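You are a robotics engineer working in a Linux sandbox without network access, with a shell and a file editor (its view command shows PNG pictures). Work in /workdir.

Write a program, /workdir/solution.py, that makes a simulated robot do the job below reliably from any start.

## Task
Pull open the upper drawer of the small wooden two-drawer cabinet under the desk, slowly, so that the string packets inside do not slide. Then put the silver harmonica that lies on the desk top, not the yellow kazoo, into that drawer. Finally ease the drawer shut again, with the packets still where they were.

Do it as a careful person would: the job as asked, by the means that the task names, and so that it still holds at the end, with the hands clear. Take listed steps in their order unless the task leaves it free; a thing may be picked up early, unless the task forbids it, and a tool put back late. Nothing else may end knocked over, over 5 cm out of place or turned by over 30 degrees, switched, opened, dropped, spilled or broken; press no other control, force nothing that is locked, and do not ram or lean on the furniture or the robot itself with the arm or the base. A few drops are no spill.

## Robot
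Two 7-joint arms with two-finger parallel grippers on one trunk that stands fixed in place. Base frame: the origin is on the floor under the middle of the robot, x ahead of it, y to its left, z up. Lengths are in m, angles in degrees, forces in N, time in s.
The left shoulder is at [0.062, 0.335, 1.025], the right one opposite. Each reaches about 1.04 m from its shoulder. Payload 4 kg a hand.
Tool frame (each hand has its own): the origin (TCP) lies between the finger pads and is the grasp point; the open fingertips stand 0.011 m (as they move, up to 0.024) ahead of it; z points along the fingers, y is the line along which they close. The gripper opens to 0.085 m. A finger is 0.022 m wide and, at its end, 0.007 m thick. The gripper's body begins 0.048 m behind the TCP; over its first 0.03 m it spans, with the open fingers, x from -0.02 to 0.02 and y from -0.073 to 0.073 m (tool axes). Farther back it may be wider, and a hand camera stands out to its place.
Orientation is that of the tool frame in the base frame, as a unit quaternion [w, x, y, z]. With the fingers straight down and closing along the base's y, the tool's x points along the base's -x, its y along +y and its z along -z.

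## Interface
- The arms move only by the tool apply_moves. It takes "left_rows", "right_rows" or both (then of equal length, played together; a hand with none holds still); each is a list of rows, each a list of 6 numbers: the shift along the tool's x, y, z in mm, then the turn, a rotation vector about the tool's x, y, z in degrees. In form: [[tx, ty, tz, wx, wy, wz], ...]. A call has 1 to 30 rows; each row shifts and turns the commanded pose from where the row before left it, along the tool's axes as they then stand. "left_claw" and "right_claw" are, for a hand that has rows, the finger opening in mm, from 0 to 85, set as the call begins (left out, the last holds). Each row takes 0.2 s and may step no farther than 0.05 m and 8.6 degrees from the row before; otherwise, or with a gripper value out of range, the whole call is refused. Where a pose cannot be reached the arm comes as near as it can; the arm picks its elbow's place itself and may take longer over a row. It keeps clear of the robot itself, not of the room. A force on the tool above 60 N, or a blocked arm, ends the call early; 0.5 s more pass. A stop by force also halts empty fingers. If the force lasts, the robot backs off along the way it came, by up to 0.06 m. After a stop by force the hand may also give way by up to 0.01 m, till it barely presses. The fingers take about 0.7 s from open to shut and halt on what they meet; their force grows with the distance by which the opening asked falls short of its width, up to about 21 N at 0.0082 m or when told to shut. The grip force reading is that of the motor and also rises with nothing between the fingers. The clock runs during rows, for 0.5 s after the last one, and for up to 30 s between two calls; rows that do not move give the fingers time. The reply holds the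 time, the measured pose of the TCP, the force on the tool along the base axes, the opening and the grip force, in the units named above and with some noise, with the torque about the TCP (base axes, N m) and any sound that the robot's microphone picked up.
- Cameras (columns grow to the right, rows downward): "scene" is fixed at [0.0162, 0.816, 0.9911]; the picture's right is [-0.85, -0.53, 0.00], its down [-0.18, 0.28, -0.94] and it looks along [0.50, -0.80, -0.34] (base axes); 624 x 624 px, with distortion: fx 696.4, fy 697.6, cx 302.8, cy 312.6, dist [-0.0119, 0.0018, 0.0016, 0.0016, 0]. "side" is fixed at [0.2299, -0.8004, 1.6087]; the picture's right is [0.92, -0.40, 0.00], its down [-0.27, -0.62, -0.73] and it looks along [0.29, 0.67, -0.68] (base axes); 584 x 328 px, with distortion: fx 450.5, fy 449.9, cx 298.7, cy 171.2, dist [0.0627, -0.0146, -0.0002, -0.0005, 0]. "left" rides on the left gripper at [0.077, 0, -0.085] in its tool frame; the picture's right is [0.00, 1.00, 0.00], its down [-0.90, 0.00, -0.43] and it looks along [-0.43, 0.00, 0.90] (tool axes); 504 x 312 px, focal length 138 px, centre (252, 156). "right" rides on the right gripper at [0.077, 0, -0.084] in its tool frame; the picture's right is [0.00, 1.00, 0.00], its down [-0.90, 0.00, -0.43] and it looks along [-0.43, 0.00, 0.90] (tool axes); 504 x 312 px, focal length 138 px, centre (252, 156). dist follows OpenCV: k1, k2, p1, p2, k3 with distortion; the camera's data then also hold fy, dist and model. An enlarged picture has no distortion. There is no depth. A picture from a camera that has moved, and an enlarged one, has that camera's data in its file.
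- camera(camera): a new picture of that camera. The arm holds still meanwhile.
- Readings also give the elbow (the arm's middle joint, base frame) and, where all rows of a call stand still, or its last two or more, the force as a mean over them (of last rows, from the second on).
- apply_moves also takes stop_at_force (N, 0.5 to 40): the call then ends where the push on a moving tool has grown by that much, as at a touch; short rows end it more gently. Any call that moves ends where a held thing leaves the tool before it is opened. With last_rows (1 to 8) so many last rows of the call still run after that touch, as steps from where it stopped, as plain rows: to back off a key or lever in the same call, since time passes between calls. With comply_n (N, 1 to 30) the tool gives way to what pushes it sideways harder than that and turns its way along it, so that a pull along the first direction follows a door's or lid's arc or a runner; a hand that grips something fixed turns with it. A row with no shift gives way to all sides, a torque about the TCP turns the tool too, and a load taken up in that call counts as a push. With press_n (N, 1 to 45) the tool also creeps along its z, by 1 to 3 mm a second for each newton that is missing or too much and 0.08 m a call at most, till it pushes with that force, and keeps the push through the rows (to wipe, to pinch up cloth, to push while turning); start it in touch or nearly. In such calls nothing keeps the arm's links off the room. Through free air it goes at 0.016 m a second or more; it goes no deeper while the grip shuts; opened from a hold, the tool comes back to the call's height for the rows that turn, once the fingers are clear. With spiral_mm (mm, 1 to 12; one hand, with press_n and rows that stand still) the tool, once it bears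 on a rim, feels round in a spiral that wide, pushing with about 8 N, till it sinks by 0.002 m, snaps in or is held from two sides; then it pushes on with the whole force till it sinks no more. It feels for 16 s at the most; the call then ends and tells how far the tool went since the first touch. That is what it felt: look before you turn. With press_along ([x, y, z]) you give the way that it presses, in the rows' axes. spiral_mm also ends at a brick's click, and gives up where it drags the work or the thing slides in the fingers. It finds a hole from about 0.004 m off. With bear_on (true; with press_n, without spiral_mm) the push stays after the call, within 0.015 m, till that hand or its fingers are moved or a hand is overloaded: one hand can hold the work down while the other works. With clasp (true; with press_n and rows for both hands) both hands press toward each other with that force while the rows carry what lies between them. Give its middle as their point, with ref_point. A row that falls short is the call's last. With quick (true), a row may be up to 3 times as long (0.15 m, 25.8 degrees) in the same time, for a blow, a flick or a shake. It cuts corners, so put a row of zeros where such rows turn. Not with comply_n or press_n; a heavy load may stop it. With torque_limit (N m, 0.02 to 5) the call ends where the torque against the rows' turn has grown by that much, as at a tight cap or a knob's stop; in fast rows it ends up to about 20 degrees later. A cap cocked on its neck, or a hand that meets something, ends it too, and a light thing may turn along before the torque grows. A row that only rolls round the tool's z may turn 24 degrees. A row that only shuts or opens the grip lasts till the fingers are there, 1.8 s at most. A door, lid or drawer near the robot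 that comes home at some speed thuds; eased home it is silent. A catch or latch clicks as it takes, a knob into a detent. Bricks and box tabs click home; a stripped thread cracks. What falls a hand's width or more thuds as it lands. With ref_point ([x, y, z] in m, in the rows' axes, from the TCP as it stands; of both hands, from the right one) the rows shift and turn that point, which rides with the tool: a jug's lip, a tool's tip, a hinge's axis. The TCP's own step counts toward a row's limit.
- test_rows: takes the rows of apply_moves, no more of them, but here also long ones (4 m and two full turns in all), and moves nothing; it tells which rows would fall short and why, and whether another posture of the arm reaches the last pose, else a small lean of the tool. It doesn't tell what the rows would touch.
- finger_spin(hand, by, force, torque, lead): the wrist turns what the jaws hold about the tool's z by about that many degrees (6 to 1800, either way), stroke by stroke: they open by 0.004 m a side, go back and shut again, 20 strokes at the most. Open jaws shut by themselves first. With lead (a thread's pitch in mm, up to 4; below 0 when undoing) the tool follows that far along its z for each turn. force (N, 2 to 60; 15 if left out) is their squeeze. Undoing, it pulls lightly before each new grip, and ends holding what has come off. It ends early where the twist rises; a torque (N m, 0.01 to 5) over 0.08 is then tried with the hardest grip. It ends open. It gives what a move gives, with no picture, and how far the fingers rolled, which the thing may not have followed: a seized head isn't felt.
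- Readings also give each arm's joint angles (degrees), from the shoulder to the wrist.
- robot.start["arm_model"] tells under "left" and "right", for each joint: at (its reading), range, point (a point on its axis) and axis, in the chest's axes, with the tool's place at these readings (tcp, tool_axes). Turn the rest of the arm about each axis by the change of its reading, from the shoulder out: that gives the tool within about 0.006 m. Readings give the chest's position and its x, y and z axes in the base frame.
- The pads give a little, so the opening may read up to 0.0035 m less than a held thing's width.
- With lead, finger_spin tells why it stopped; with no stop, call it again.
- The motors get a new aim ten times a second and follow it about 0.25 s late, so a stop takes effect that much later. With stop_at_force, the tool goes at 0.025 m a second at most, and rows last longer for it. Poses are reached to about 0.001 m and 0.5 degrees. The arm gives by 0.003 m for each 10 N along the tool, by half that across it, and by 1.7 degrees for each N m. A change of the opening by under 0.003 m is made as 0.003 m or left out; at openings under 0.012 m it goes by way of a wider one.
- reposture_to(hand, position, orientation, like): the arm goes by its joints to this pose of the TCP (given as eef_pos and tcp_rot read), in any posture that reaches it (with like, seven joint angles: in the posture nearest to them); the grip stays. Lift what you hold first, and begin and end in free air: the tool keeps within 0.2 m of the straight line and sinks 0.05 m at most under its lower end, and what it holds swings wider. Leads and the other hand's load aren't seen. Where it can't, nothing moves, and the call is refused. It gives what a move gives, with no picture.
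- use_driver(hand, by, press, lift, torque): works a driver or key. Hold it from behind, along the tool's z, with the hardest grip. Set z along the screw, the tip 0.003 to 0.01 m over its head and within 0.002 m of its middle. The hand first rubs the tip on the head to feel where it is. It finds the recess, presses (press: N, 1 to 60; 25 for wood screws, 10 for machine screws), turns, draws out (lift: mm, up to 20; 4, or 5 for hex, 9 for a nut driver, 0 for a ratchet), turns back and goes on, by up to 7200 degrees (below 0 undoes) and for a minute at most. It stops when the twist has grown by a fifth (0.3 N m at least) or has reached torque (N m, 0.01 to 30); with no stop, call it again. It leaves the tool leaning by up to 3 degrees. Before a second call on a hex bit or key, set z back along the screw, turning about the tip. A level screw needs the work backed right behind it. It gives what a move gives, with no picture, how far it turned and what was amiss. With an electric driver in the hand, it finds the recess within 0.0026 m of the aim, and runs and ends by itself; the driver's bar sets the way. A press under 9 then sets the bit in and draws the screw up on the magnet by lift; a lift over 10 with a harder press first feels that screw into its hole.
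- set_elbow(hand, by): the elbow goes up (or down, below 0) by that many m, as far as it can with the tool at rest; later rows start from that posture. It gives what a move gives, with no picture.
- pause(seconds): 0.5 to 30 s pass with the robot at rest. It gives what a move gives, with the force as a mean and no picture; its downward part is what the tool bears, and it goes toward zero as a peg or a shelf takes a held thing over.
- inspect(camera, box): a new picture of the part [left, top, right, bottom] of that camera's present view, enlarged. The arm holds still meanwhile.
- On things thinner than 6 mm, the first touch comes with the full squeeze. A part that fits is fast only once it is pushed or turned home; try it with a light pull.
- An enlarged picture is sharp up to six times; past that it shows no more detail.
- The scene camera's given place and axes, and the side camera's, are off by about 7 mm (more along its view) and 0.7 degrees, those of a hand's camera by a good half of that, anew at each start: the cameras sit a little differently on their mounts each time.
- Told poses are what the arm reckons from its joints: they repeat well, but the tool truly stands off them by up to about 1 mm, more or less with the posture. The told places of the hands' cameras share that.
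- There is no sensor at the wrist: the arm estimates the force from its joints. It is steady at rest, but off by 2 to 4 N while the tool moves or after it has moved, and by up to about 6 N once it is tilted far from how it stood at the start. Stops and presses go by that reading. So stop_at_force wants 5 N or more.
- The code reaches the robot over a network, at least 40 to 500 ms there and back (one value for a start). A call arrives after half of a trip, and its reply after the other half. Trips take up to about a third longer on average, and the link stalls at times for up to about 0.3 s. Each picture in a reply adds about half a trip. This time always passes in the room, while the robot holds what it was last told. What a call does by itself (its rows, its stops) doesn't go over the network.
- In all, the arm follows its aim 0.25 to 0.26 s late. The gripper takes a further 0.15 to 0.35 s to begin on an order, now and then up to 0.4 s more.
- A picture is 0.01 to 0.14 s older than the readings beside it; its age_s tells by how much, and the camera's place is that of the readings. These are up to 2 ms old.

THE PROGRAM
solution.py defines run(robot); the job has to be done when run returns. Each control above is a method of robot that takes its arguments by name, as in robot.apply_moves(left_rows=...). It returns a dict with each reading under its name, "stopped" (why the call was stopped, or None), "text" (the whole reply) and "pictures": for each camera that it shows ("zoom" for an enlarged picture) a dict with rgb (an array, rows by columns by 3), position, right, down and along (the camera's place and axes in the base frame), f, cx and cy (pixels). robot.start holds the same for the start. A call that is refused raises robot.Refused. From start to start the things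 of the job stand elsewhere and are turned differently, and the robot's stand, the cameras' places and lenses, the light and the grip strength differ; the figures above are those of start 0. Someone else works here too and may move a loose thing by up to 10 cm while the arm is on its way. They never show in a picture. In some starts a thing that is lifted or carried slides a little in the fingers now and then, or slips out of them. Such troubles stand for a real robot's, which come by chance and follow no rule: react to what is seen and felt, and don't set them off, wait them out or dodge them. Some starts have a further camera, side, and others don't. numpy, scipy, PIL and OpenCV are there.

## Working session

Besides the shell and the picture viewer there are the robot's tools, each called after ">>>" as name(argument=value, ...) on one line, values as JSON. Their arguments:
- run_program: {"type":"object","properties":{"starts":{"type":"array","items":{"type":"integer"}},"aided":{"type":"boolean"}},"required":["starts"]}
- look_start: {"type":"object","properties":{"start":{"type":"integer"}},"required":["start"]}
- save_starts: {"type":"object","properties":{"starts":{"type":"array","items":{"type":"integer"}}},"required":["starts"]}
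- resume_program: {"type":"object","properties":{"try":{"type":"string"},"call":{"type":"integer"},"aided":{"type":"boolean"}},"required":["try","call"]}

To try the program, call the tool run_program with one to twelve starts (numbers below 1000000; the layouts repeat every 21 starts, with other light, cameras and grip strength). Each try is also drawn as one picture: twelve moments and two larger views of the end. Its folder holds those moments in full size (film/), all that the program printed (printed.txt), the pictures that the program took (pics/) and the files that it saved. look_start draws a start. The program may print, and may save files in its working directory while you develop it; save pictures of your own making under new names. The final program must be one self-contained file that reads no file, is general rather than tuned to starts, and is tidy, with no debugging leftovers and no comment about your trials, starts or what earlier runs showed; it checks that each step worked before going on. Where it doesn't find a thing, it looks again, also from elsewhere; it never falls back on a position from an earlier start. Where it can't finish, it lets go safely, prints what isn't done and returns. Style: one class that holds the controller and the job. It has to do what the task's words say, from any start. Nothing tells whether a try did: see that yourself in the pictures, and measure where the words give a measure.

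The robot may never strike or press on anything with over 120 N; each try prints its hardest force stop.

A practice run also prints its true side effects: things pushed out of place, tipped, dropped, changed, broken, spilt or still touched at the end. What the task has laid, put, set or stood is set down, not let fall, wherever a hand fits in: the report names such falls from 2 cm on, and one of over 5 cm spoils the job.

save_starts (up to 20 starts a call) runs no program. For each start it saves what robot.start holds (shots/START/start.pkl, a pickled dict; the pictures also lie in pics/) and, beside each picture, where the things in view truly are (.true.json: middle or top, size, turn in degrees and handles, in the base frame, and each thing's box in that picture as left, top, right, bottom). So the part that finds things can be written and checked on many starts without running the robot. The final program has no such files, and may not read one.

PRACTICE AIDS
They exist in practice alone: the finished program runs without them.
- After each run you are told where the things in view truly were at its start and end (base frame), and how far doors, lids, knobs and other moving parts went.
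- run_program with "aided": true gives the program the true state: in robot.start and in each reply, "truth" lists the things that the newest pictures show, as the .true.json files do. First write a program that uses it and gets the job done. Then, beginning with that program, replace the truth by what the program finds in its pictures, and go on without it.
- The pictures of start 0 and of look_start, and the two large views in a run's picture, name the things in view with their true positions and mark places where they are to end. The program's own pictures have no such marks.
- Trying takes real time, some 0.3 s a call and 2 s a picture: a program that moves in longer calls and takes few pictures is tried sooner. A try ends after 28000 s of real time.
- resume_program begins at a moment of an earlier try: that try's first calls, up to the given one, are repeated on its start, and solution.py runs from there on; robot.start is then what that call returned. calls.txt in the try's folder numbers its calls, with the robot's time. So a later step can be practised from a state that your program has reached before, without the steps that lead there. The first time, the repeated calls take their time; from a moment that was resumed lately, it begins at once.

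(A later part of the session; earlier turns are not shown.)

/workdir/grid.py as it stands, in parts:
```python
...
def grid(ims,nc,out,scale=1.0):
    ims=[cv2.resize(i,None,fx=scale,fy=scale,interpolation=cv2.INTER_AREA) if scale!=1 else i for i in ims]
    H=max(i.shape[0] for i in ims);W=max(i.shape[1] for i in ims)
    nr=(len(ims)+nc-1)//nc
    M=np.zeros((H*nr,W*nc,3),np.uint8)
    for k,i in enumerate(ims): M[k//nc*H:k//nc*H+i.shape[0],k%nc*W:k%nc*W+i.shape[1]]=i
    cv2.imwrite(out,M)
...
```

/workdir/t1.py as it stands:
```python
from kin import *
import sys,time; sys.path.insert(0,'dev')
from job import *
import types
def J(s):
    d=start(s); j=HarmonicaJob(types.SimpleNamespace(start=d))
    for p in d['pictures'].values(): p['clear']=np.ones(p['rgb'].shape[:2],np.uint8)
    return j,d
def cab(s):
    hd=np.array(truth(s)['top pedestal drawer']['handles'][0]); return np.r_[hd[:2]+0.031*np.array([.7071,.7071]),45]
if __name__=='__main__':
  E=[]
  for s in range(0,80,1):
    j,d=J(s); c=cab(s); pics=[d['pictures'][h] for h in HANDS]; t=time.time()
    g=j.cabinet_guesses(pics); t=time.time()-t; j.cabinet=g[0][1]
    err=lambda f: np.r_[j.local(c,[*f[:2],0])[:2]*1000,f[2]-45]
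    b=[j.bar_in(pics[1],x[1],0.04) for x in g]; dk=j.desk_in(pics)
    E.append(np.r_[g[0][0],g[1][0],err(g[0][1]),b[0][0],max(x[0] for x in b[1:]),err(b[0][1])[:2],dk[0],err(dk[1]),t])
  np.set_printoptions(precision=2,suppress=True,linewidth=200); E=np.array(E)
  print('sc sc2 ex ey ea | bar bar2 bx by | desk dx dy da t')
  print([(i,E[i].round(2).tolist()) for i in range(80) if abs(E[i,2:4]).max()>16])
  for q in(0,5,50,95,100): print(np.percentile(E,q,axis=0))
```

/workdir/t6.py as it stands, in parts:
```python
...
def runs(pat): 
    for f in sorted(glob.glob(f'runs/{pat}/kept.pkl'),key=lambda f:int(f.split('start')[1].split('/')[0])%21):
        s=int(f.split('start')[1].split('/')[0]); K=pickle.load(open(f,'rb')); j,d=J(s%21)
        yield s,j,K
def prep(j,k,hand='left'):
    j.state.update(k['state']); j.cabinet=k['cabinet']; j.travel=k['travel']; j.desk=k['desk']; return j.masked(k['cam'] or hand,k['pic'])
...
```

```bash
cd /workdir; sed -n 330,700p dev/job.py
```

```text
        """Points on those edges of a shrunk box that run along the given axes."""
        spans = list(zip(np.add(box[0], inset), np.subtract(box[1], inset)))
        return [point for axis in axes for point in itertools.product(
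            *(np.linspace(*span, 15)[1::2] if k == axis else span for k, span in enumerate(spans)))]

    @staticmethod
    def contrast(inner, outer):
        """Probe points and weights that take the mean at the outer points from that at the inner ones."""
        weights = np.r_[np.full(len(inner), 1 / len(inner)), np.full(len(outer), -1 / len(outer))]
        return np.array([*inner, *outer]), weights

    def match(self, views, probes, frame, window, turns, step, count=1):
        """Where probes agree best with the views, as a list of (score, frame), best first.

        views are (picture, feature image) pairs; probes(margin) gives points and their
        weights. The window and the turns are searched on a grid, then the best are refined.
        """
        def feature(points):
            return sum(self.sample(picture, image, points) for picture, image in views) / len(views)

        def cost(free, points, weights):
            return -feature(self.place(self.shifted(frame, *free), points)) @ weights

        points, weights = probes(1.2 * step)
        pad = int(np.hypot(points[:, 0], points[:, 1]).max() / step) + 2
        rights, inwards = (np.arange(low - pad * step, high + (pad + 0.5) * step, step) for low, high in window)
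        heights = points[:, 2].round(6)
        maps = {z: feature(self.grid(frame, rights, inwards, z)) for z in set(heights)}
        scores = np.zeros((len(turns), len(rights) - 2 * pad, len(inwards) - 2 * pad), np.float32)
        for score, turn in zip(scores, turns):
            cells = np.rint(self.place((0, 0, 90 + turn), points)[:, :2] / step).astype(int) + pad
            for (i, j), z, weight in zip(cells, heights, weights.tolist()):
                score += weight * maps[z][i:i + score.shape[0], j:j + score.shape[1]]
        peaks = np.argwhere(scores == ndimage.maximum_filter(scores, size=(9, 13, 13)))
        found = []
        for k, i, j in peaks[np.argsort(-scores[tuple(peaks.T)])[:count]]:
            free = np.array([rights[i + pad], inwards[j + pad], turns[k]])[:3 if len(turns) > 1 else 2]
            for margin in (step, 0.5 * step):
                simplex = np.vstack([free, free + np.diag([margin, margin, 2.0][:len(free)])])
                free = optimize.minimize(cost, free, probes(margin), method="Nelder-Mead",
                                         options=dict(initial_simplex=simplex, xatol=0.01, fatol=1e-3)).x
            found.append((-cost(free, *probes(step)), self.shifted(frame, *free)))
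        return sorted(found, key=lambda entry: -entry[0])

    # ---------------------------------------------------------------- finding things

    def cabinets_in(self, pictures):
        """Frames in which a wooden box of the cabinet's size stands out from the floor, best first."""
        def outline(inset):
            return [point for point in self.box_edges(CABINET, inset, (0, 1, 2)) if point[1] < CABINET[1][1] - 0.02]

        views = []
        for picture in pictures:
            _, green, blue = self.colours(picture["rgb"])
            views.append((picture, np.clip((green - blue) / (green + blue) / 0.15, -1, 1)))
        found = self.match(views, lambda margin: self.contrast(outline(margin), outline(-margin)),
                           BASE, ((-0.8, 0.8), (0.2, 1.2)), np.arange(-120, 121, 4), 0.0125, count=4)
        return [frame for score, frame in found if score > 0.35]

    def front_in(self, picture, front, slack):
        """The frame of the drawer's front near the given one, by the edges of its handle, or None."""
        bar, right = self.place(front, BAR), self.axes_of(front)[:, 0]
        down = np.cross(bar - picture["position"], right)
        down /= np.linalg.norm(down)
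        flat = self.flatten(picture, bar - 0.16 * (right + down), right, down, (0.32, 0.32), 0.001)
        shade = np.log(self.colours(flat["rgb"])[1] + 5)
        edges = np.hypot(*(k * ndimage.gaussian_filter(shade, (1.0, 3.0), order=(k, 0)) for k in (1, 2)))
        edges = np.tanh(ndimage.gaussian_filter(edges, 2.0) / 0.08) * flat["clear"]

        def patch(rights, downs):
            return [self.local(front, bar + x * right + y * down) for y in downs for x in rights]

        on_bar = patch(np.linspace(-0.044, 0.044, 9), (-0.004, 0, 0.004))
        beside = patch(np.linspace(-0.03, 0.03, 5), (-0.014, 0.014)) + patch((-0.085, -0.062, 0.062, 0.085), (-0.004, 0, 0.004))
        score, frame = self.match([(flat, edges)], lambda _: self.contrast(on_bar, beside),
                                  front, ((-slack, slack),) * 2, [0], 0.002)[0]
        return frame if score > 0.5 else None

    def desk_in(self, pictures):
        """The frame of the desk's corner over the cabinet, by its bright top, or None."""
        def edges(*insets):
            return [point for inset in insets for along in np.linspace(0.03, 0.3, 20)
                    for point in ((along, inset - DESK_FLARE * along, DESK_TOP), (inset, along, DESK_TOP))]

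        views = []
        over_cabinet = self.grid(self.cabinet, np.linspace(0, 0.4, 20), np.linspace(-0.1, 0.3, 20), DESK_TOP)
        for picture in pictures:
            light = self.colours(picture["rgb"]).sum(axis=0)
            level = np.percentile(self.sample(picture, light, over_cabinet), 85)
            views.append((picture, np.minimum(light / level, 1.0) ** 2))
        probes = self.contrast(edges(0.005, 0.015, 0.025), edges(-0.005, -0.015, -0.025))
        score, frame = self.match(views, lambda _: probes, self.cabinet, ((-0.12, 0.15), (-0.2, 0.05)), [0], 0.005)[0]
        return frame if score > 0.15 else None

    def lying_in(self, view, box, frame, window, height, halo=0.0):
        """The frame of a long box that lies at a height and shows in a view's feature image, or None.

        The halo is how far the feature spreads beyond the box.
        """
        box = np.add(box, [[-halo, -halo, height], [halo, halo, height]])

        def probes(margin):
            return self.contrast(self.box_edges(box, margin, (0, 1)), self.box_edges(box, -margin - halo, (0, 1)))

        score, found = self.match([view], probes, frame, window, np.arange(0, 180, 6), 0.004, count=3)[0]
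        return found if score > 0.35 else None

    def against_desk(self, picture, window):
        """A view from above of a window on the desk, its colours, and the colours of the wood around."""
        around = np.add(window, (-0.1, 0.1))
        flat = self.from_above(picture, self.desk, around, DESK_TOP)
        rows, columns = np.indices(flat["clear"].shape)
        right, inward = around[0, 0] + PIXEL * columns, around[1, 1] - PIXEL * rows
        on_desk = (flat["clear"] > 0) & (right > 0.005) & (inward > 0.005 - DESK_FLARE * right)
        nearest = ndimage.distance_transform_edt(~on_desk, return_distances=False, return_indices=True)
        wood = self.colours(cv2.medianBlur(flat["rgb"][tuple(nearest)], 61))
        return flat, np.where(on_desk, self.colours(flat["rgb"]), wood), wood

    def harmonica_on_desk(self, picture, window):
        """The frame of something of the harmonica's shape that is darker or greyer than the desk, or None."""
        flat, colours, wood = self.against_desk(picture, window)
        bluer = colours[2] / colours[0] - wood[2] / wood[0]
        feature = np.clip((1 - colours[0] / wood[0]) / 0.35 + bluer / 0.3, 0, 1)
        return self.lying_in((flat, feature), HARMONICA, self.desk, window, DESK_TOP)

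    def kazoo_in(self, picture, window):
        """The frame of something of the kazoo's shape that is yellower than the desk, or None."""
        flat, colours, wood = self.against_desk(picture, window)
        _, green, blue = np.log(colours / wood)
        feature = np.clip((green - blue) / 0.4, 0, 1)
        return self.lying_in((flat, feature), KAZOO_BODY, self.desk, window, DESK_TOP)

    def changes_in_drawer(self, picture):
        """A view from above of the drawer, and an image of what has changed since it was opened."""
        window = self.drawer_window() + (-0.06, 0.06)
        flats = [self.from_above(view, self.front, window, DRAWER_FLOOR) for view in (picture, self.drawer_view)]
        now, before = (np.log(self.colours(flat["rgb"])) for flat in flats)
        now -= np.median(now - before, axis=(1, 2), keepdims=True)
        change = np.maximum(now - ndimage.maximum_filter(before, (1, 5, 5)), ndimage.minimum_filter(before, (1, 5, 5)) - now)
        return flats[0], np.clip(change.max(axis=0) / 0.3, 0, 1) * flats[0]["clear"]

    def packets_shifted(self, changes, harmonica):
        """Whether more than a few square centimetres of the packets, away from the harmonica, have changed."""
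        points = self.grid(self.front, *(np.arange(*span, PIXEL) for span in self.drawer_window()), DRAWER_FLOOR)
        on_packets = np.any([self.gap(points, box) < 0.01 for box in self.packets], axis=0)
        away = self.gap(points - DRAWER_FLOOR * UP, (harmonica, *HARMONICA)) > 0.03
        return ((self.sample(*changes, points) > 0.9) & on_packets & away).sum() * PIXEL ** 2 > 6e-4

    def drawer_window(self):
        """The part of the drawer's inside that stands out of the cabinet."""
        return np.array([DRAWER_INSIDE[0], (DRAWER_INSIDE[1][0], self.travel + 0.02)])

    def packets_in(self, picture):
        """Boxes around the coloured packets on the drawer's pale floor."""
        window = self.drawer_window()
        tint = np.log(self.colours(self.from_above(picture, self.front, window, PACKETS_TOP)["rgb"]))
        tint -= tint.mean(axis=0)
        coloured = np.uint8(np.ptp(tint - np.median(tint, axis=(1, 2), keepdims=True), axis=0) > 0.3)
        coloured = cv2.morphologyEx(coloured, cv2.MORPH_OPEN, np.ones((5, 5)))
        groups, _ = ndimage.label(cv2.dilate(coloured, np.ones((31, 31))))
        boxes = []
        for rows, columns in ndimage.find_objects(groups * coloured):
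            right = window[0, 0] + PIXEL * np.array([columns.start, columns.stop])
            inward = window[1, 1] - PIXEL * np.array([rows.stop, rows.start])
            if inward[1] > window[1, 1] - 0.045:
                inward[1] = DRAWER_INSIDE[1][1]
            if min(np.ptp(right), np.ptp(inward)) > 0.03:
                boxes.append((self.front, (right[0], inward[0], 0.0), (right[1], inward[1], PACKETS_TOP)))
        return boxes

    # ---------------------------------------------------------------- the drawer

    def find_cabinet(self):
        """Find the cabinet by its outline, and tell its front by the handle."""
        pictures = {hand: self.masked(hand, self.robot.start["pictures"][hand]) for hand in HANDS}
        for heading, pitch in ((0, 65), (35, 55), (-35, 55), (None, None)):
            for guess in self.cabinets_in(pictures.values()):
                def facing(hand):
                    offset = self.local(guess, pictures[hand]["position"]) - BAR
                    return -offset[1] / np.linalg.norm(offset)

                hand = max(HANDS, key=facing)
                if facing(hand) > 0.15:
                    closer = self.look_closer(hand, pictures[hand], self.place(guess, BAR), 0.35)
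                    self.cabinet = self.front_in(closer, guess, 0.04)
                    if self.cabinet is not None:
                        self.pictures = list(pictures.values())
                        return
            if heading is not None:
                for hand in HANDS:
                    view = self.at_height(self.shoulder(hand) * [1, 0.7, 1] + [0.4, 0, 0], SWING_HEIGHT + 0.05)
                    self.swing(hand, view, self.pointing(heading, pitch))
                pictures = {hand: self.look(hand) for hand in HANDS}
        raise RuntimeError("the cabinet was not found")

    def handle_axes(self, hand):
        """Tool axes that take the bar from above and below, leaning a little to the arm's side, or None."""
        lean = 0.4 * (self.bearing(hand, self.place(self.cabinet, BAR - [0, PULL / 2, 0])) - self.cabinet[2])
        for slant in sorted(range(-40, 41, 5), key=lambda slant: abs(slant + lean)):
            axes = self.pointing(self.cabinet[2], 35) @ Rotation.from_euler("ZY", [90, slant], degrees=True).as_matrix()
            if self.stretch(hand, self.place(self.cabinet, BAR) - BITE * axes[:, 2], axes) < REACH + 0.005:
                return axes
        return None

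    def choose_hands(self):
        """The arm in line with the drawer pulls it, if it reaches; the one beside it carries."""
        in_line, self.carrier = sorted(HANDS, key=lambda hand: abs(self.local(self.cabinet, self.shoulder(hand))[0]))
        self.puller = next((hand for hand in (in_line, self.carrier) if self.handle_axes(hand) is not None), None)
        if self.puller is None:
            raise RuntimeError("neither hand reaches the handle")
        self.pulling_axes = self.handle_axes(self.puller)

    def way_to_handle(self):
        """Points that lead from beside the desk's edge to just before the handle."""
        ahead = self.pulling_axes[:, 2]
        before = self.place(self.front, BAR) - 0.075 * ahead
        over_front = [self.at_height(before + 0.03 * ahead, 0.575)] if self.travel > 0.05 else []
        return [self.place(self.cabinet, [0.0, OUTSIDE, 0.6]), *over_front, before]

    def take_handle(self):
        """Grip the bar: sight it from close by, slide the fingers around it and feel for the drawer's front."""
        hand, axes = self.puller, self.pulling_axes
        inward = self.axes_of(self.cabinet)[:, 1]
        first, *others = self.way_to_handle()
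        self.swing(hand, first, axes)
        for point in others:
            self.go(hand, point, axes, speed=0.12, opening=AJAR)
        for aside in (0.0, 0.02, -0.02):
            if aside:
                self.go(hand, others[-1] + aside * axes[:, 0] - 0.01 * axes[:, 2], axes, speed=0.06)
            front = self.front_in(self.look(hand), self.front, 0.025)
            if front is None:
                continue
            grip = self.place(front, BAR) - BITE * axes[:, 2]
            self.go(hand, grip - 0.04 * axes[:, 2], axes, speed=0.08)
            self.feel(hand, grip)
            if np.linalg.norm(self.pose(hand)[0] - grip) < 0.012:
                self.feel(hand, grip + 0.02 * inward, speed=0.015)
                self.move(hand, self.pose(hand)[0] - 0.003 * inward, axes, speed=0.02)
                self.set_fingers(hand, 0.0)
                if self.holds_bar():
                    self.on_handle = True
                    if self.shut_position is None:
                        self.shut_position = self.pose(hand)[0]
                    self.track_drawer()
                    return
                self.set_fingers(hand, AJAR)
            self.go(hand, self.pose(hand)[0] - 0.05 * axes[:, 2], speed=0.05)
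        raise RuntimeError("the handle could not be gripped")

    def holds_bar(self):
        return 0.005 < self.opening(self.puller) < 0.014

    def track_drawer(self):
        """Tell from the hand on the handle how far the drawer stands open."""
        self.travel = (self.shut_position - self.pose(self.puller)[0]) @ self.axes_of(self.cabinet)[:, 1]

    def slide_drawer(self, travel, **options):
        """Move the hand that holds the handle along the runners, and grip anew if the bar slips out."""
        shift = (self.travel - travel) * self.axes_of(self.cabinet)[:, 1]
        stopped = self.move(self.puller, self.pose(self.puller)[0] + shift, **options)
        if stopped:
            self.set_fingers(self.puller, 0.0)
        self.track_drawer()
        if not self.holds_bar():
            self.release_handle()
            self.take_handle()

    def release_handle(self):
        """Let go of the handle and take the hand out to beside the desk's edge."""
        hand = self.puller
        self.set_fingers(hand, AJAR)
        self.on_handle = False
        position, axes = self.pose(hand)
        self.move(hand, position - 0.045 * axes[:, 2], speed=0.05, stop_at_force=12)
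        for point in self.way_to_handle()[-2::-1]:
            self.go(hand, point, speed=0.1)

    def open_drawer(self):
        self.find_cabinet()
        self.choose_hands()
        self.park(next(hand for hand in HANDS if hand != self.puller))
        self.take_handle()
        self.slide_drawer(0.025, speed=0.016, stop_at_force=20)
        if self.travel < 0.012:
            raise RuntimeError("the drawer does not give to a light pull")
        for _ in range(3):
            if self.travel < PULL - 0.02:
                self.slide_drawer(PULL, speed=SLOW, comply_n=8)
        if self.travel < PULL - 0.05:
            raise RuntimeError(f"the drawer came out by only {self.travel:.2f} m")
        # The hand's way along the runners tells the cabinet's place better than a picture does.
        x, y, _ = self.shut_position - self.pose(self.puller)[0]
        bar = self.shut_position + BITE * self.pulling_axes[:, 2]
        self.cabinet = self.shifted((bar[0], bar[1], np.degrees(np.arctan2(y, x))), -BAR[0], -BAR[1])

    def ease_home(self):
        """Push the drawer on at an even creep till it meets its stop. Returns whether it did."""
        step = 1000 * CREEP * ROW_TIME * self.pose(self.puller)[1].T @ self.axes_of(self.cabinet)[:, 1]
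        rows = [[*step.tolist(), 0.0, 0.0, 0.0]] * 30
        stopped = self.call("apply_moves", **{self.puller + "_rows": rows}, stop_at_force=10)["stopped"]
        self.track_drawer()
        return bool(stopped) and self.travel < 0.006

    def shut_drawer(self):
        if not self.on_handle:
            self.take_handle()
        for _ in range(3):
            if self.travel > 0.02:
                self.slide_drawer(0.008, speed=SLOW, comply_n=8)
        home = self.travel < 0.02 and any(self.ease_home() for _ in range(3))
        self.release_handle()
        front = self.front_in(self.look(self.puller), self.cabinet, 0.05)
        if not home or (front is not None and self.local(self.cabinet, front * [1, 1, 0])[1] < -0.015):
            raise RuntimeError("the drawer still stands ajar")

    # ---------------------------------------------------------------- looking about

    def across(self, pitch):
        """Tool axes with which the carrier points across the drawer."""
        side = np.sign(self.local(self.cabinet, self.shoulder(self.carrier))[0])
        return self.pointing(self.cabinet[2] + 90 * side, pitch)

    def look_into_drawer(self):
        """An enlarged picture of the open drawer, always from the same place above it."""
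        hand, axes = self.carrier, self.across(65)
        position = self.place(self.cabinet, [0.0, OUTSIDE, CARRY_HEIGHT]) - 0.12 * self.level(axes)
        self.fly(hand, position, axes, opening=WIDE)
        return self.look_closer(hand, self.look(hand), self.place(self.front, [0.0, 0.2, DRAWER_FLOOR]), 0.46)

    def look_over_desk(self, right, inward):
        """A picture from the carrier of the desk around a place in the cabinet's frame."""
        target = self.place(self.cabinet, [right, inward, SWING_HEIGHT])
        axes = self.pointing(self.bearing(self.carrier, target), 48)
        position = target - 0.22 * self.level(axes)
        while self.stretch(self.carrier, position, axes) > REACH - 0.03:
            position -= 0.02 * self.level(axes)
        self.fly(self.carrier, position, axes, opening=WIDE)
        return self.look(self.carrier)

    def survey(self):
        """See where the packets lie in the drawer, and where the desk's corner is."""
        axes = self.across(65)
        self.swing(self.carrier, self.place(self.cabinet, [0.0, OUTSIDE, SWING_HEIGHT]) - 0.12 * self.level(axes), axes)
        self.drawer_view = self.look_into_drawer()
        self.packets = self.packets_in(self.drawer_view)
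        for target in DESK_VIEWS:
            self.pictures.append(self.look_over_desk(*target))
            self.desk = self.desk_in(self.pictures)
            if self.desk is not None:
                return
        raise RuntimeError("the desk's corner was not found")

    def sight_on_desk(self, hand, picture):
        """The harmonica's frame if the hand's present picture and its enlargement show it on the desk."""
        frame = self.harmonica_on_desk(picture, DESK_WINDOW)
        if frame is None:
            return None
        centre = self.at_height(frame, DESK_TOP)
        closer = self.look_closer(hand, picture, centre, 0.3)
        around = self.local(self.desk, centre)[:2, None]
        self.kazoo = self.kazoo_in(closer, around + (-0.16, 0.16))
        return self.harmonica_on_desk(closer, around + (-0.03, 0.03))

    def search_desk(self):
        """The harmonica's frame and the desk's height, looked for from here, then from elsewhere."""
        frame = self.sight_on_desk(self.carrier, self.look(self.carrier))
        for target in DESK_VIEWS:
            if frame is None:
                frame = self.sight_on_desk(self.carrier, self.look_over_desk(*target))
        return None if frame is None else (frame, DESK_TOP)
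```

```bash
cd /workdir; sed -n '700,$p' dev/job.py; cat dev/hooks.py; cat mk.sh sm.sh kv.py t6.py
```

```text
        return None if frame is None else (frame, DESK_TOP)

    def search_drawer(self):
        """The harmonica's frame in the drawer and the height of what it lies on, or None."""
        changes = self.changes_in_drawer(self.look_into_drawer())
        frame = self.lying_in(changes, HARMONICA, self.front, self.drawer_window(), DRAWER_FLOOR, halo=0.005)
        if frame is None:
            return None
        if self.packets_shifted(changes, frame):
            self.flaws.add("the packets have shifted")
        on_packets = any(self.gap(self.at_height(frame, DRAWER_FLOOR), box) == 0 for box in self.packets)
        return frame, PACKETS_TOP if on_packets else DRAWER_FLOOR

    # ---------------------------------------------------------------- planning for the harmonica

    def obstacles(self, height):
        """Boxes that the hand keeps off while it works at a height. Overhangs reach down to the floor."""
        if height == DESK_TOP:
            return [] if self.kazoo is None else [(self.kazoo, KAZOO[0], np.add(KAZOO[1], DESK_TOP * UP))]
        boxes = [(self.desk, *DESK), (self.cabinet, *CABINET), *((self.front, *wall) for wall in DRAWER_WALLS)]
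        if self.on_handle:
            boxes.append((self.front, *PULLING_ARM))
        return boxes + (self.packets if height == DRAWER_FLOOR else [])

    def gripping_position(self, centre, axes, height):
        """Where the TCP is when the fingers hold a harmonica that lies at a height."""
        return self.at_height(centre - 0.008 * axes[:, 2], height + 0.003 + self.tip_depth(axes, 0.027))

    def entry(self, position, axes, height):
        """Where the hand waits, in the open, before it goes to a grip."""
        if height == DESK_TOP:
            return position + 0.06 * UP - 0.07 * self.level(axes)
        return self.at_height(position, CARRY_HEIGHT)

    def plan_grip(self, frame, height):
        """The squarest grip across the harmonica that is in reach and clear, or None."""
        boxes = self.obstacles(height)
        choices = itertools.product(range(42, 91, 4), range(-36, 37, 4), (0, 180))
        for pitch, skew, flip in sorted(choices, key=lambda choice: abs(choice[0] - 54) / 12 + abs(choice[1]) / 10):
            heading = frame[2] + skew + flip
            if np.cos(np.radians(heading - self.bearing(self.carrier, frame))) < -0.1:
                continue
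            axes = self.pointing(heading, pitch)
            position = self.gripping_position(frame, axes, height)
            way = np.vstack([np.linspace(position, position + LIFT * UP, 4),
                             np.linspace(position + LIFT * UP, self.entry(position, axes, height), 6)])
            if self.stretch(self.carrier, way, axes).max() > REACH:
                continue
            for spare in (0.04, 0.022):
                opening = min(0.027 + 0.0005 * abs(skew) + spare, WIDE)
                if self.clearance(way, axes, np.vstack(self.hand_shape(opening)), boxes).min() > 0.004:
                    return position, axes, opening, pitch
        return None

    def plan_rest(self, pitch):
        """Poses that lay the harmonica in the drawer, each with the height that may lie under it.

        The first is the roomiest on the free floor, if there is one. The last is in the
        middle of the drawer, on whatever lies there.
        """
        boxes = self.obstacles(DRAWER_FLOOR)
        across = self.across(pitch)
        held = np.outer(np.linspace(-0.032, 0.048, 5), self.level(across)) - (self.tip_depth(across, 0.027) - 0.011) * UP
        balls = np.vstack([*self.hand_shape(AJAR), np.c_[held @ across, np.full(len(held), 0.0135)]])

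        def poses(rights, inwards, turn):
            axes = Rotation.from_euler("Z", turn, degrees=True).as_matrix() @ across
            height = self.gripping_position(BASE, axes, DRAWER_FLOOR)[2]
            return self.grid(self.front, np.atleast_1d(rights), np.atleast_1d(inwards), height).reshape(-1, 3), axes

        def merit(rights, inwards, turn):
            positions, axes = poses(rights, inwards, turn)
            room = np.minimum(self.clearance(positions, axes, balls, boxes), REACH - self.stretch(self.carrier, positions, axes))
            off_middle = np.linalg.norm(self.local(self.front, positions)[:, :2] - (0.0, 0.2), axis=1)
            return np.minimum(room, 0.025) - 0.01 * off_middle - 2e-5 * abs(turn)

        rights, inwards = np.arange(-0.15, 0.16, 0.02), np.arange(0.06, self.travel, 0.02)
        guesses = []
        for turn in range(-135, 136, 15):
            merits = merit(rights, inwards, turn)
            i, j = divmod(merits.argmax(), len(inwards))
            guesses.append((merits.max(), rights[i], inwards[j], turn))
        best = min((optimize.minimize(lambda free: -merit(*free)[0], guess, method="Nelder-Mead", options=dict(
            initial_simplex=np.vstack([guess, guess + np.diag([0.01, 0.01, 8.0])]), xatol=0.5, fatol=1e-4))
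            for _, *guess in sorted(guesses)[-6:]), key=lambda fit: fit.fun)
        middle = self.local(self.front, self.place(self.cabinet, [0.0, OUTSIDE + 0.02, 0.0]) + 0.02 * self.level(across))
        places = [(best.x, 0.0)] if -best.fun > 0.003 else []
        places.append(((*middle[:2], 0.0), PACKETS_TOP - DRAWER_FLOOR))
        return [(poses(*free)[0][0], poses(*free)[1], under) for free, under in places]

    def plan_drag(self, frame):
        """A hand and its pose that put the shut fingertips on the harmonica, and the shift that brings it nearer."""
        top = self.at_height(frame, DESK_TOP + HARMONICA[1][2])
        shift = self.place(self.desk, [0.11, 0.1, top[2]]) - top
        shift *= np.clip(np.linalg.norm(shift), 0.04, 0.14) / np.linalg.norm(shift)
        outline = self.place(frame, self.box_edges(np.add(HARMONICA, DESK_TOP * UP), 0.0, (0, 1)))

        def room(shift):
            swept = outline + np.linspace(0.1 * shift, shift, 10)[:, None]
            from_kazoo = min((self.gap(swept, box).min() for box in self.obstacles(DESK_TOP)), default=1.0)
            return min(from_kazoo, self.local(self.desk, top + shift)[:2].min() - 0.04, 0.008)

        shift = max((Rotation.from_euler("Z", turn, degrees=True).apply(shift) for turn in (0, 20, -20, 40, -40, 60, -60)),
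                    key=room)
        for hand in sorted(HANDS, key=lambda hand: hand != self.carrier):
            for pitch in range(60, 25, -2):
                axes = self.pointing(self.bearing(hand, frame), pitch)
                position = top - self.fingertip(0.0) * axes[:, 2] + 0.011 * axes[:, 0]
                if self.stretch(hand, [position - 0.01 * UP, position + 0.03 * UP, position + shift], axes).max() < REACH:
                    return hand, position, axes, shift
        raise RuntimeError("the harmonica is out of reach")

    # ---------------------------------------------------------------- handling the harmonica

    def drag(self, hand, position, axes, shift):
        """Slide the harmonica over the desk under the shut fingertips."""
        self.go(hand, position + 0.025 * UP, axes, speed=0.08, opening=0.0)
        self.feel(hand, position - 0.012 * UP, force=5, speed=0.02)
        if abs(self.pose(hand)[0][2] - position[2] - 0.003) < 0.011:
            press = dict(press_n=7, press_along=(-axes[2]).tolist())
            self.move(hand, self.pose(hand)[0], **press)
            self.move(hand, self.pose(hand)[0] + shift, speed=0.04, **press)

    def bring_nearer(self, frame):
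        """Drag the harmonica to where the carrier can grip it, once a close look confirms its place."""
        hand, position, axes, _ = self.plan_drag(frame)
        view = self.entry(position, axes, DESK_TOP)
        if hand == self.carrier:
            self.fly(hand, view, axes, opening=WIDE)
        else:
            if self.on_handle:
                self.release_handle()
            self.park(self.carrier)
            self.swing(hand, view, axes)
            self.set_fingers(hand, WIDE)
        frame = self.sight_on_desk(hand, self.look(hand))
        if frame is not None:
            plan = self.plan_drag(frame)
            if plan[0] == hand:
                self.drag(*plan)
                self.withdraw(hand)
        if hand != self.carrier:
            self.park(hand)

    def withdraw(self, hand):
        """Go straight up out of the drawer, or from the desk to where the camera sees the place it left."""
        position, axes = self.pose(hand)
        in_drawer = position[2] < DESK_TOP
        if position[2] < DESK_TOP + LIFT:
            self.go(hand, position + LIFT * UP, speed=0.05)
        if in_drawer:
            self.go(hand, self.at_height(position, CARRY_HEIGHT))
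        else:
            self.go(hand, self.at_height(position - 0.07 * self.level(axes), DESK_TOP + 0.09), speed=0.1, opening=WIDE)

    def squeeze(self):
        """Shut the carrier's fingers. Returns whether they hold the harmonica."""
        self.set_fingers(self.carrier, 0.0)
        self.holding = 0.014 < self.opening(self.carrier) < 0.033
        return self.holding

    def lies_elsewhere(self, frame):
        """Whether the carrier's camera shows the harmonica on the desk, but away from a frame."""
        seen = self.harmonica_on_desk(self.look(self.carrier), DESK_WINDOW)
        return seen is not None and np.linalg.norm((seen - frame)[:2]) > 0.025

    def grip(self, frame, position, axes, opening):
        """Go down around the harmonica and shut the fingers. Returns whether they hold it."""
        hand, on_desk = self.carrier, position[2] > DESK_TOP
        self.go(hand, position + (LIFT if on_desk else OVER_WALLS) * UP, axes, speed=0.1, opening=opening)
        if on_desk and self.lies_elsewhere(frame):
            return False
        if self.feel(hand, position):
            if self.pose(hand)[0][2] > position[2] + 0.006:
                return False
            self.move(hand, self.pose(hand)[0] + 0.003 * UP, speed=0.02)
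        if on_desk and self.lies_elsewhere(frame):
            return False
        if not self.squeeze():
            self.set_fingers(hand, opening)
        return self.holding

    def carry(self, position, axes=None, speed=0.12):
        """Move with the harmonica. Returns whether the fingers still hold it."""
        stopped = self.move(self.carrier, position, axes, speed=speed)
        if (stopped or self.opening(self.carrier) < 0.014) and not self.squeeze():
            return False
        self.check_arrival(self.carrier, position, stopped)
        return True

    def lift(self):
        """Raise the harmonica and take it to the open, over the desk as long as possible."""
        position, axes = self.pose(self.carrier)
        if not self.carry(position + LIFT * UP, speed=0.05):
            return False
        if position[2] < DESK_TOP:
            return self.carry(self.at_height(position, CARRY_HEIGHT))
        corner = self.place(self.desk, [0.05, 0.06, CARRY_HEIGHT])
        return self.carry(corner, self.pointing(self.bearing(self.carrier, corner), np.degrees(np.arcsin(-axes[2, 2]))))

    def lay_down(self, places):
        """Lower the harmonica by feel at the first place that takes it, and let go. Returns whether it lies there."""
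        hand = self.carrier
        for position, axes, under in places:
            if not (self.carry(self.at_height(position, CARRY_HEIGHT), axes) and self.carry(position + OVER_WALLS * UP)):
                return False
            for force in (TOUCH, TOUCH, 10):
                self.feel(hand, position - 0.006 * UP, force=force)
                if not self.squeeze():
                    return False
                if self.pose(hand)[0][2] < position[2] + under + 0.01:
                    self.set_fingers(hand, AJAR)
                    self.holding = False
                    return True
            if not self.lift():
                return False
        raise RuntimeError("no place in the drawer takes the harmonica")

    def park(self, hand):
        """Hold a hand up before its shoulder, out of the other's way."""
        position = self.at_height(self.shoulder(hand) + [0.45, 0.0, 0.0], SWING_HEIGHT + 0.05)
        self.swing(hand, position, self.pointing(0, 65))

    def transfer(self):
        """Bring the harmonica into the drawer, starting afresh wherever it is moved to or slips."""
        hand = self.carrier
        found, sighted = self.search_desk(), None
        for _ in range(40):
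            if found is None:
                raise RuntimeError("the harmonica was not found")
            frame, height = found
            plan = self.plan_grip(frame, height)
            if plan is None:
                if height != DESK_TOP:
                    self.flaws.add("the harmonica slipped into the drawer, where the fingers cannot set it down anew")
                    return
                self.bring_nearer(frame)
                found, sighted = self.search_desk() or self.search_drawer(), None
                continue
            position, axes, opening, pitch = plan
            entry = self.entry(position, axes, height)
            if height == DESK_TOP and (sighted is None or np.linalg.norm((frame - sighted)[:2]) > 0.02):
                self.fly(hand, entry, axes, opening=WIDE)
                found, sighted = self.search_desk(), frame
                continue
            if np.linalg.norm(entry - self.pose(hand)[0]) > 0.03:
                self.fly(hand, entry, axes)
            laid = self.grip(frame, position, axes, opening) and self.lift() and self.lay_down(self.plan_rest(pitch))
            in_drawer = self.pose(hand)[0][2] < DESK_TOP
            self.withdraw(hand)
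            if in_drawer:
                found = self.search_drawer() or self.search_desk()
            else:
                found = self.search_desk() or self.search_drawer()
            sighted = None
            if laid and found is None:
                self.flaws.add("the harmonica was felt to rest in the drawer, but is not seen there")
            if laid and (found is None or found[1] != DESK_TOP):
                return
        raise RuntimeError("the harmonica could not be held")

    def put_harmonica_in(self):
        if self.puller == self.carrier:
            self.release_handle()
        self.survey()
        self.transfer()
        self.park(self.carrier)

    # ---------------------------------------------------------------- the job

    def let_go(self):
        """Set down what is held on whatever lies below, and take the hands off."""
        if self.holding:
            position = self.pose(self.carrier)[0]
            self.feel(self.carrier, self.at_height(position, DRAWER_FLOOR))
            self.set_fingers(self.carrier, AJAR)
            self.move(self.carrier, position + LIFT * UP, speed=0.05, stop_at_force=12)
        if self.on_handle:
            position, axes = self.pose(self.puller)
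            self.set_fingers(self.puller, AJAR)
            self.move(self.puller, position - 0.045 * axes[:, 2], speed=0.05, stop_at_force=12)

    def work(self):
        steps = [("open the drawer", self.open_drawer),
                 ("put the harmonica in it", self.put_harmonica_in),
                 ("shut the drawer", self.shut_drawer)]
        for done, (_, step) in enumerate(steps):
            try:
                step()
            except (RuntimeError, self.robot.Refused) as trouble:
                print(f"Not done: {', '.join(name for name, _ in steps[done:])} ({trouble}).")
                self.let_go()
                return
        print("The harmonica lies in the drawer and the drawer is shut.")
        for flaw in sorted(self.flaws):
            print(f"Not as asked: {flaw}.")


def run(robot):
    HarmonicaJob(robot).work()


# ======== development wrapper (not part of the final program)
import pickle, sys, traceback
FORCE = {}
class Dev(HarmonicaJob):
    def __init__(s, robot):
        super().__init__(robot); s.f = open('log.txt', 'w'); s.kept = []; s.notes = []
    def log(s, *a): print('%.0f' % s.state['time'], *a, file=s.f, flush=True)
    def true(s, name):
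        for t in s.state.get('truth') or []:
            if name in t['name']: return t
    def call(s, control, **kw):
        try: o = super().call(control, **kw)
        except s.robot.Refused as e:
            s.log('REFUSED', control, e); s.notes.append('refused'); raise
        if o.get('pictures'):
            s.kept.append(dict(pic=list(o['pictures'].values())[0], truth=o.get('truth'), by=[f.name for f in traceback.extract_stack()[-6:-1]], cam=kw.get('camera'), control=control,
                state={k: v for k, v in s.state.items() if k.startswith(('left_', 'right_', 'time'))}, cabinet=s.cabinet, desk=s.desk, travel=s.travel))
        for line in o['text'].split('\n'):
            if any(w in line.lower() for w in ('thud', 'click', 'sound', 'heard')): s.log('  SOUND', line[:150])
        return o
    def tell(s, hand, what, position, stopped):
        p, R = s.pose(hand); by = [f.name for f in traceback.extract_stack()[:-2] if f.name not in ('go', 'feel', 'move', 'swing', 'fly', 'carry', 'squeeze')][-1]
        loc = lambda p: np.rint(1000 * (s.local(s.cabinet, p) if s.cabinet is not None else p)).astype(int)
        s.log(hand[0].upper(), by, what, 'at', *loc(p), 'miss %.0f' % (1000 * np.linalg.norm(p - position)), 'F', *np.rint(s.state[hand + '_contact_force']).astype(int),
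              'w%.0f' % (1000 * s.opening(hand)), 'q', *np.rint(s.state[hand + '_joint angles']).astype(int), 'e', *(loc(np.array(s.state[hand + '_elbow'])) // 10), ('STOP ' + stopped.split('): ')[-1][:40]) if stopped else '')
    def move(s, hand, position, *a, **k):
        r = super().move(hand, position, *a, **k); s.tell(hand, '', position, r); return r
    def swing(s, hand, position, axes):
        if traceback.extract_stack()[-2].name == 'fly': s.notes.append('flyswing')
        super().swing(hand, position, axes); s.tell(hand, 'swung', position, None)
    def set_fingers(s, hand, opening):
        super().set_fingers(hand, opening); s.tell(hand, 'fingers', s.pose(hand)[0], None)
    def match(s, views, probes, frame, *a, **k):
        r = super().match(views, probes, frame, *a, **k); st = traceback.extract_stack(); by = st[-2].name; f = r[0][1]; err = ''
        if by == 'lying_in': by = st[-3].name.replace('search_drawer', 'harmonica_in_drawer')
        t = s.true('harmonica') if 'harmonica' in by else s.true('kazoo') if 'kazoo' in by else s.true('top pedestal') if by in ('front_in', 'cabinets_in') else None
        if t and 'yaw' in t: err = 'err %s %.0f true %s %.0f tilt %s' % (np.rint((f[:2] - t['centre'][:2]) * 1000), (f[2] - t['yaw'] + (0 if 'kazoo' in by else 90)) % 180 - 90, np.rint(s.local(s.cabinet, t['centre']) * 1000), t['yaw'], t.get('tilt'))
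        elif t: err = 'err %s %.1f' % (np.rint((s.local(f, t['handles'][0]) - BAR)[:2] * -1000), f[2] - 45)
        s.log(' see', by, 'pic', len(s.kept) - 1, [round(float(x[0]), 2) for x in r], np.rint(s.local(s.cabinet, f * [1, 1, 0])[:2] * 1000) if s.cabinet is not None else '', err); return r
    def plan_grip(s, frame, height):
        r = super().plan_grip(frame, height)
        s.log(' plan', None if r is None else ('pitch', r[3], 'open', round(r[2], 3), 'skew', round((np.degrees(np.arctan2(r[1][1, 2], r[1][0, 2])) - frame[2] + 90) % 180 - 90))); return r
    def drag(s, hand, *a): s.notes.append('drag ' + hand); return super().drag(hand, *a)
    def grip(s, *a):
        r = super().grip(*a)
        if not r: s.notes.append('nogrip')
        return r
    def squeeze(s):
        was = s.holding; r = super().squeeze()
        if was and not r: s.notes.append('slip@%.2f' % s.pose(s.carrier)[0][2])
        return r
    def choose_hands(s):
        super().choose_hands()
        if FORCE.get('left'): s.puller = 'left'; s.pulling_axes = s.handle_axes('left')
    def plan_drag(s, frame):
        if not FORCE.get('rightdrag'): return super().plan_drag(frame)
        c, s.carrier = s.carrier, 'right'
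        try: return super().plan_drag(frame)
        finally: s.carrier = c
    def survey(s):
        super().survey(); s.log(' packets', [np.round(b[1:], 3)[:, :2].ravel() for b in s.packets], 'travel', s.travel, 'cabinet', np.round(s.cabinet, 3))
def run(robot):
    j = Dev(robot)
    try: j.work()
    finally:
        print('t=%.0f' % j.state['time'], j.notes); pickle.dump(j.kept, open('kept.pkl', 'wb'))
#!/bin/bash
cd /workdir; cat dev/job.py dev/hooks.py > solution.py; [ -n "$1" ] && echo "FORCE.update($1)" >> solution.py; python3 -c "import solution" && echo built
#!/bin/bash
# short summary of a run batch
cd /workdir; for d in runs/$1_*; do echo "== $d $(tail -1 $d/printed.txt)"; grep -E "SOUND|REFUSED|plan|harmonica" $d/log.txt | sed -E 's/ see harmonica_(on|in)_//; s/ tilt 0//; s/pic //' | cut -c1-110; done
import sys,pickle,cv2,glob
from grid import grid
ims=[]
for a in sys.argv[3:]:
    run,tags=a.split(':'); D=pickle.load(open(glob.glob(f'runs/*{run}/kept.pkl')[-1],'rb'))
    for t in (range(len(D)) if tags=='all' else map(int,tags.split(','))):
        im=D[t]['pic']['rgb'][:,:,::-1].copy(); cv2.putText(im,f'{run} {t}',(5,15),0,0.5,(0,255,0),1); ims.append(im)
grid(ims,int(sys.argv[1]),'viz/g.png',float(sys.argv[2]))
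from t2 import *
def runs(pat): 
    for f in sorted(glob.glob(f'runs/{pat}/kept.pkl'),key=lambda f:int(f.split('start')[1].split('/')[0])%21):
        s=int(f.split('start')[1].split('/')[0]); K=pickle.load(open(f,'rb')); j,d=J(s%21)
        yield s,j,K
def prep(j,k,hand='left'):
    j.state.update(k['state']); j.cabinet=k['cabinet']; j.travel=k['travel']; j.desk=k['desk']; return j.masked(k['cam'] or hand,k['pic'])
if __name__=='__main__':
  ims=[]
  for s,j,K in runs('01[12]_*'):
    p=prep(j,K[3]); c=cab(s%21); tr=[t for t in K[2]['truth'] if 'drawer' in t['name'] and 'top' in t['name']][0]
    fr=j.shifted(c,0,-tr['now']) if 'now' in tr else j.front
    P=np.array([j.local(fr,t['centre']) for t in K[2]['truth'] if 'packet' in t['name']])
    print(s%21,s,'x %.3f..%.3f y from %.3f'%(P[:,0].min()-.055,P[:,0].max()+.055,P[:,1].min()-.055),end=' | ')
    fl=j.from_above(p,j.front,((-.22,.22),(-.02,.42)),0.39); im=fl['rgb'][:,:,::-1].copy(); cv2.putText(im,str(s),(5,15),0,0.5,(0,255,0),1); ims.append(im)
  grid(ims,7,'viz/g.png')
```

```bash
cd /workdir; cat t2.py | head -40; cat grid.py; cat > t18.py <<'E'
from t6 import *
ims=[]
for s,j,K in runs('022_*'):
    n=0
    for i,k in enumerate(K):
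        if 'lies_elsewhere' in k['by'] and n<2:
            n+=1
            p=prep(j,k)
            im=p['rgb'][:,:,::-1].copy(); im[p['clear']==0]=(im[p['clear']==0]*0.6+np.array([0,0,100])).astype(np.uint8)
            cv2.putText(im,f'{s} {i}',(5,15),0,0.5,(0,255,0),1); ims.append(im)
grid(ims[:9],3,'viz/g.png',1.0)
E
python3 t18.py
```

```text
from t1 import *
from grid import grid
def draw(j,im,pic,P,col):
    u,v=j.project(pic,np.array(P))
    for a,b in zip(u,v):
        if abs(a)<2000 and abs(b)<2000: cv2.circle(im,(int(a),int(b)),1,col,-1)
if __name__=='__main__':
  ims=[];R=[]
  for s in range(0,42):
    j,d=J(s); c=cab(s); j.cabinet=c; pics=[d['pictures'][h] for h in HANDS]
    sc,f=j.desk_in(pics); e=np.r_[j.local(c,[*f[:2],0])[:2]*1000,f[2]-45]; R.append((s,*e.round().astype(int).tolist()))
    if e[1]<-105 and len(ims)<6:
        for p in pics:
            im=p['rgb'][:,:,::-1].copy(); draw(j,im,p,j.place(f,[(x,0,.7) for x in np.linspace(0,.5,30)]+[(0,x,.7) for x in np.linspace(0,.4,30)]),(0,255,0)); cv2.putText(im,str(s),(5,15),0,0.5,(0,255,0),1); ims.append(im)
  print(R); grid(ims,2,'viz/g.png')
import sys,cv2,numpy as np,os
def grid(ims,nc,out,scale=1.0):
    ims=[cv2.resize(i,None,fx=scale,fy=scale,interpolation=cv2.INTER_AREA) if scale!=1 else i for i in ims]
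    H=max(i.shape[0] for i in ims);W=max(i.shape[1] for i in ims)
    nr=(len(ims)+nc-1)//nc
    M=np.zeros((H*nr,W*nc,3),np.uint8)
    for k,i in enumerate(ims): M[k//nc*H:k//nc*H+i.shape[0],k%nc*W:k%nc*W+i.shape[1]]=i
    cv2.imwrite(out,M)
if __name__=='__main__':
    ims=[]
    for f in sys.argv[3:]:
        im=cv2.imread(f); cv2.putText(im,f.split('/')[1][-9:]+' '+os.path.basename(f)[:-4],(5,15),0,0.45,(0,255,0),1); ims.append(im)
    grid(ims,int(sys.argv[1]),'viz/g.png',float(sys.argv[2]))
```

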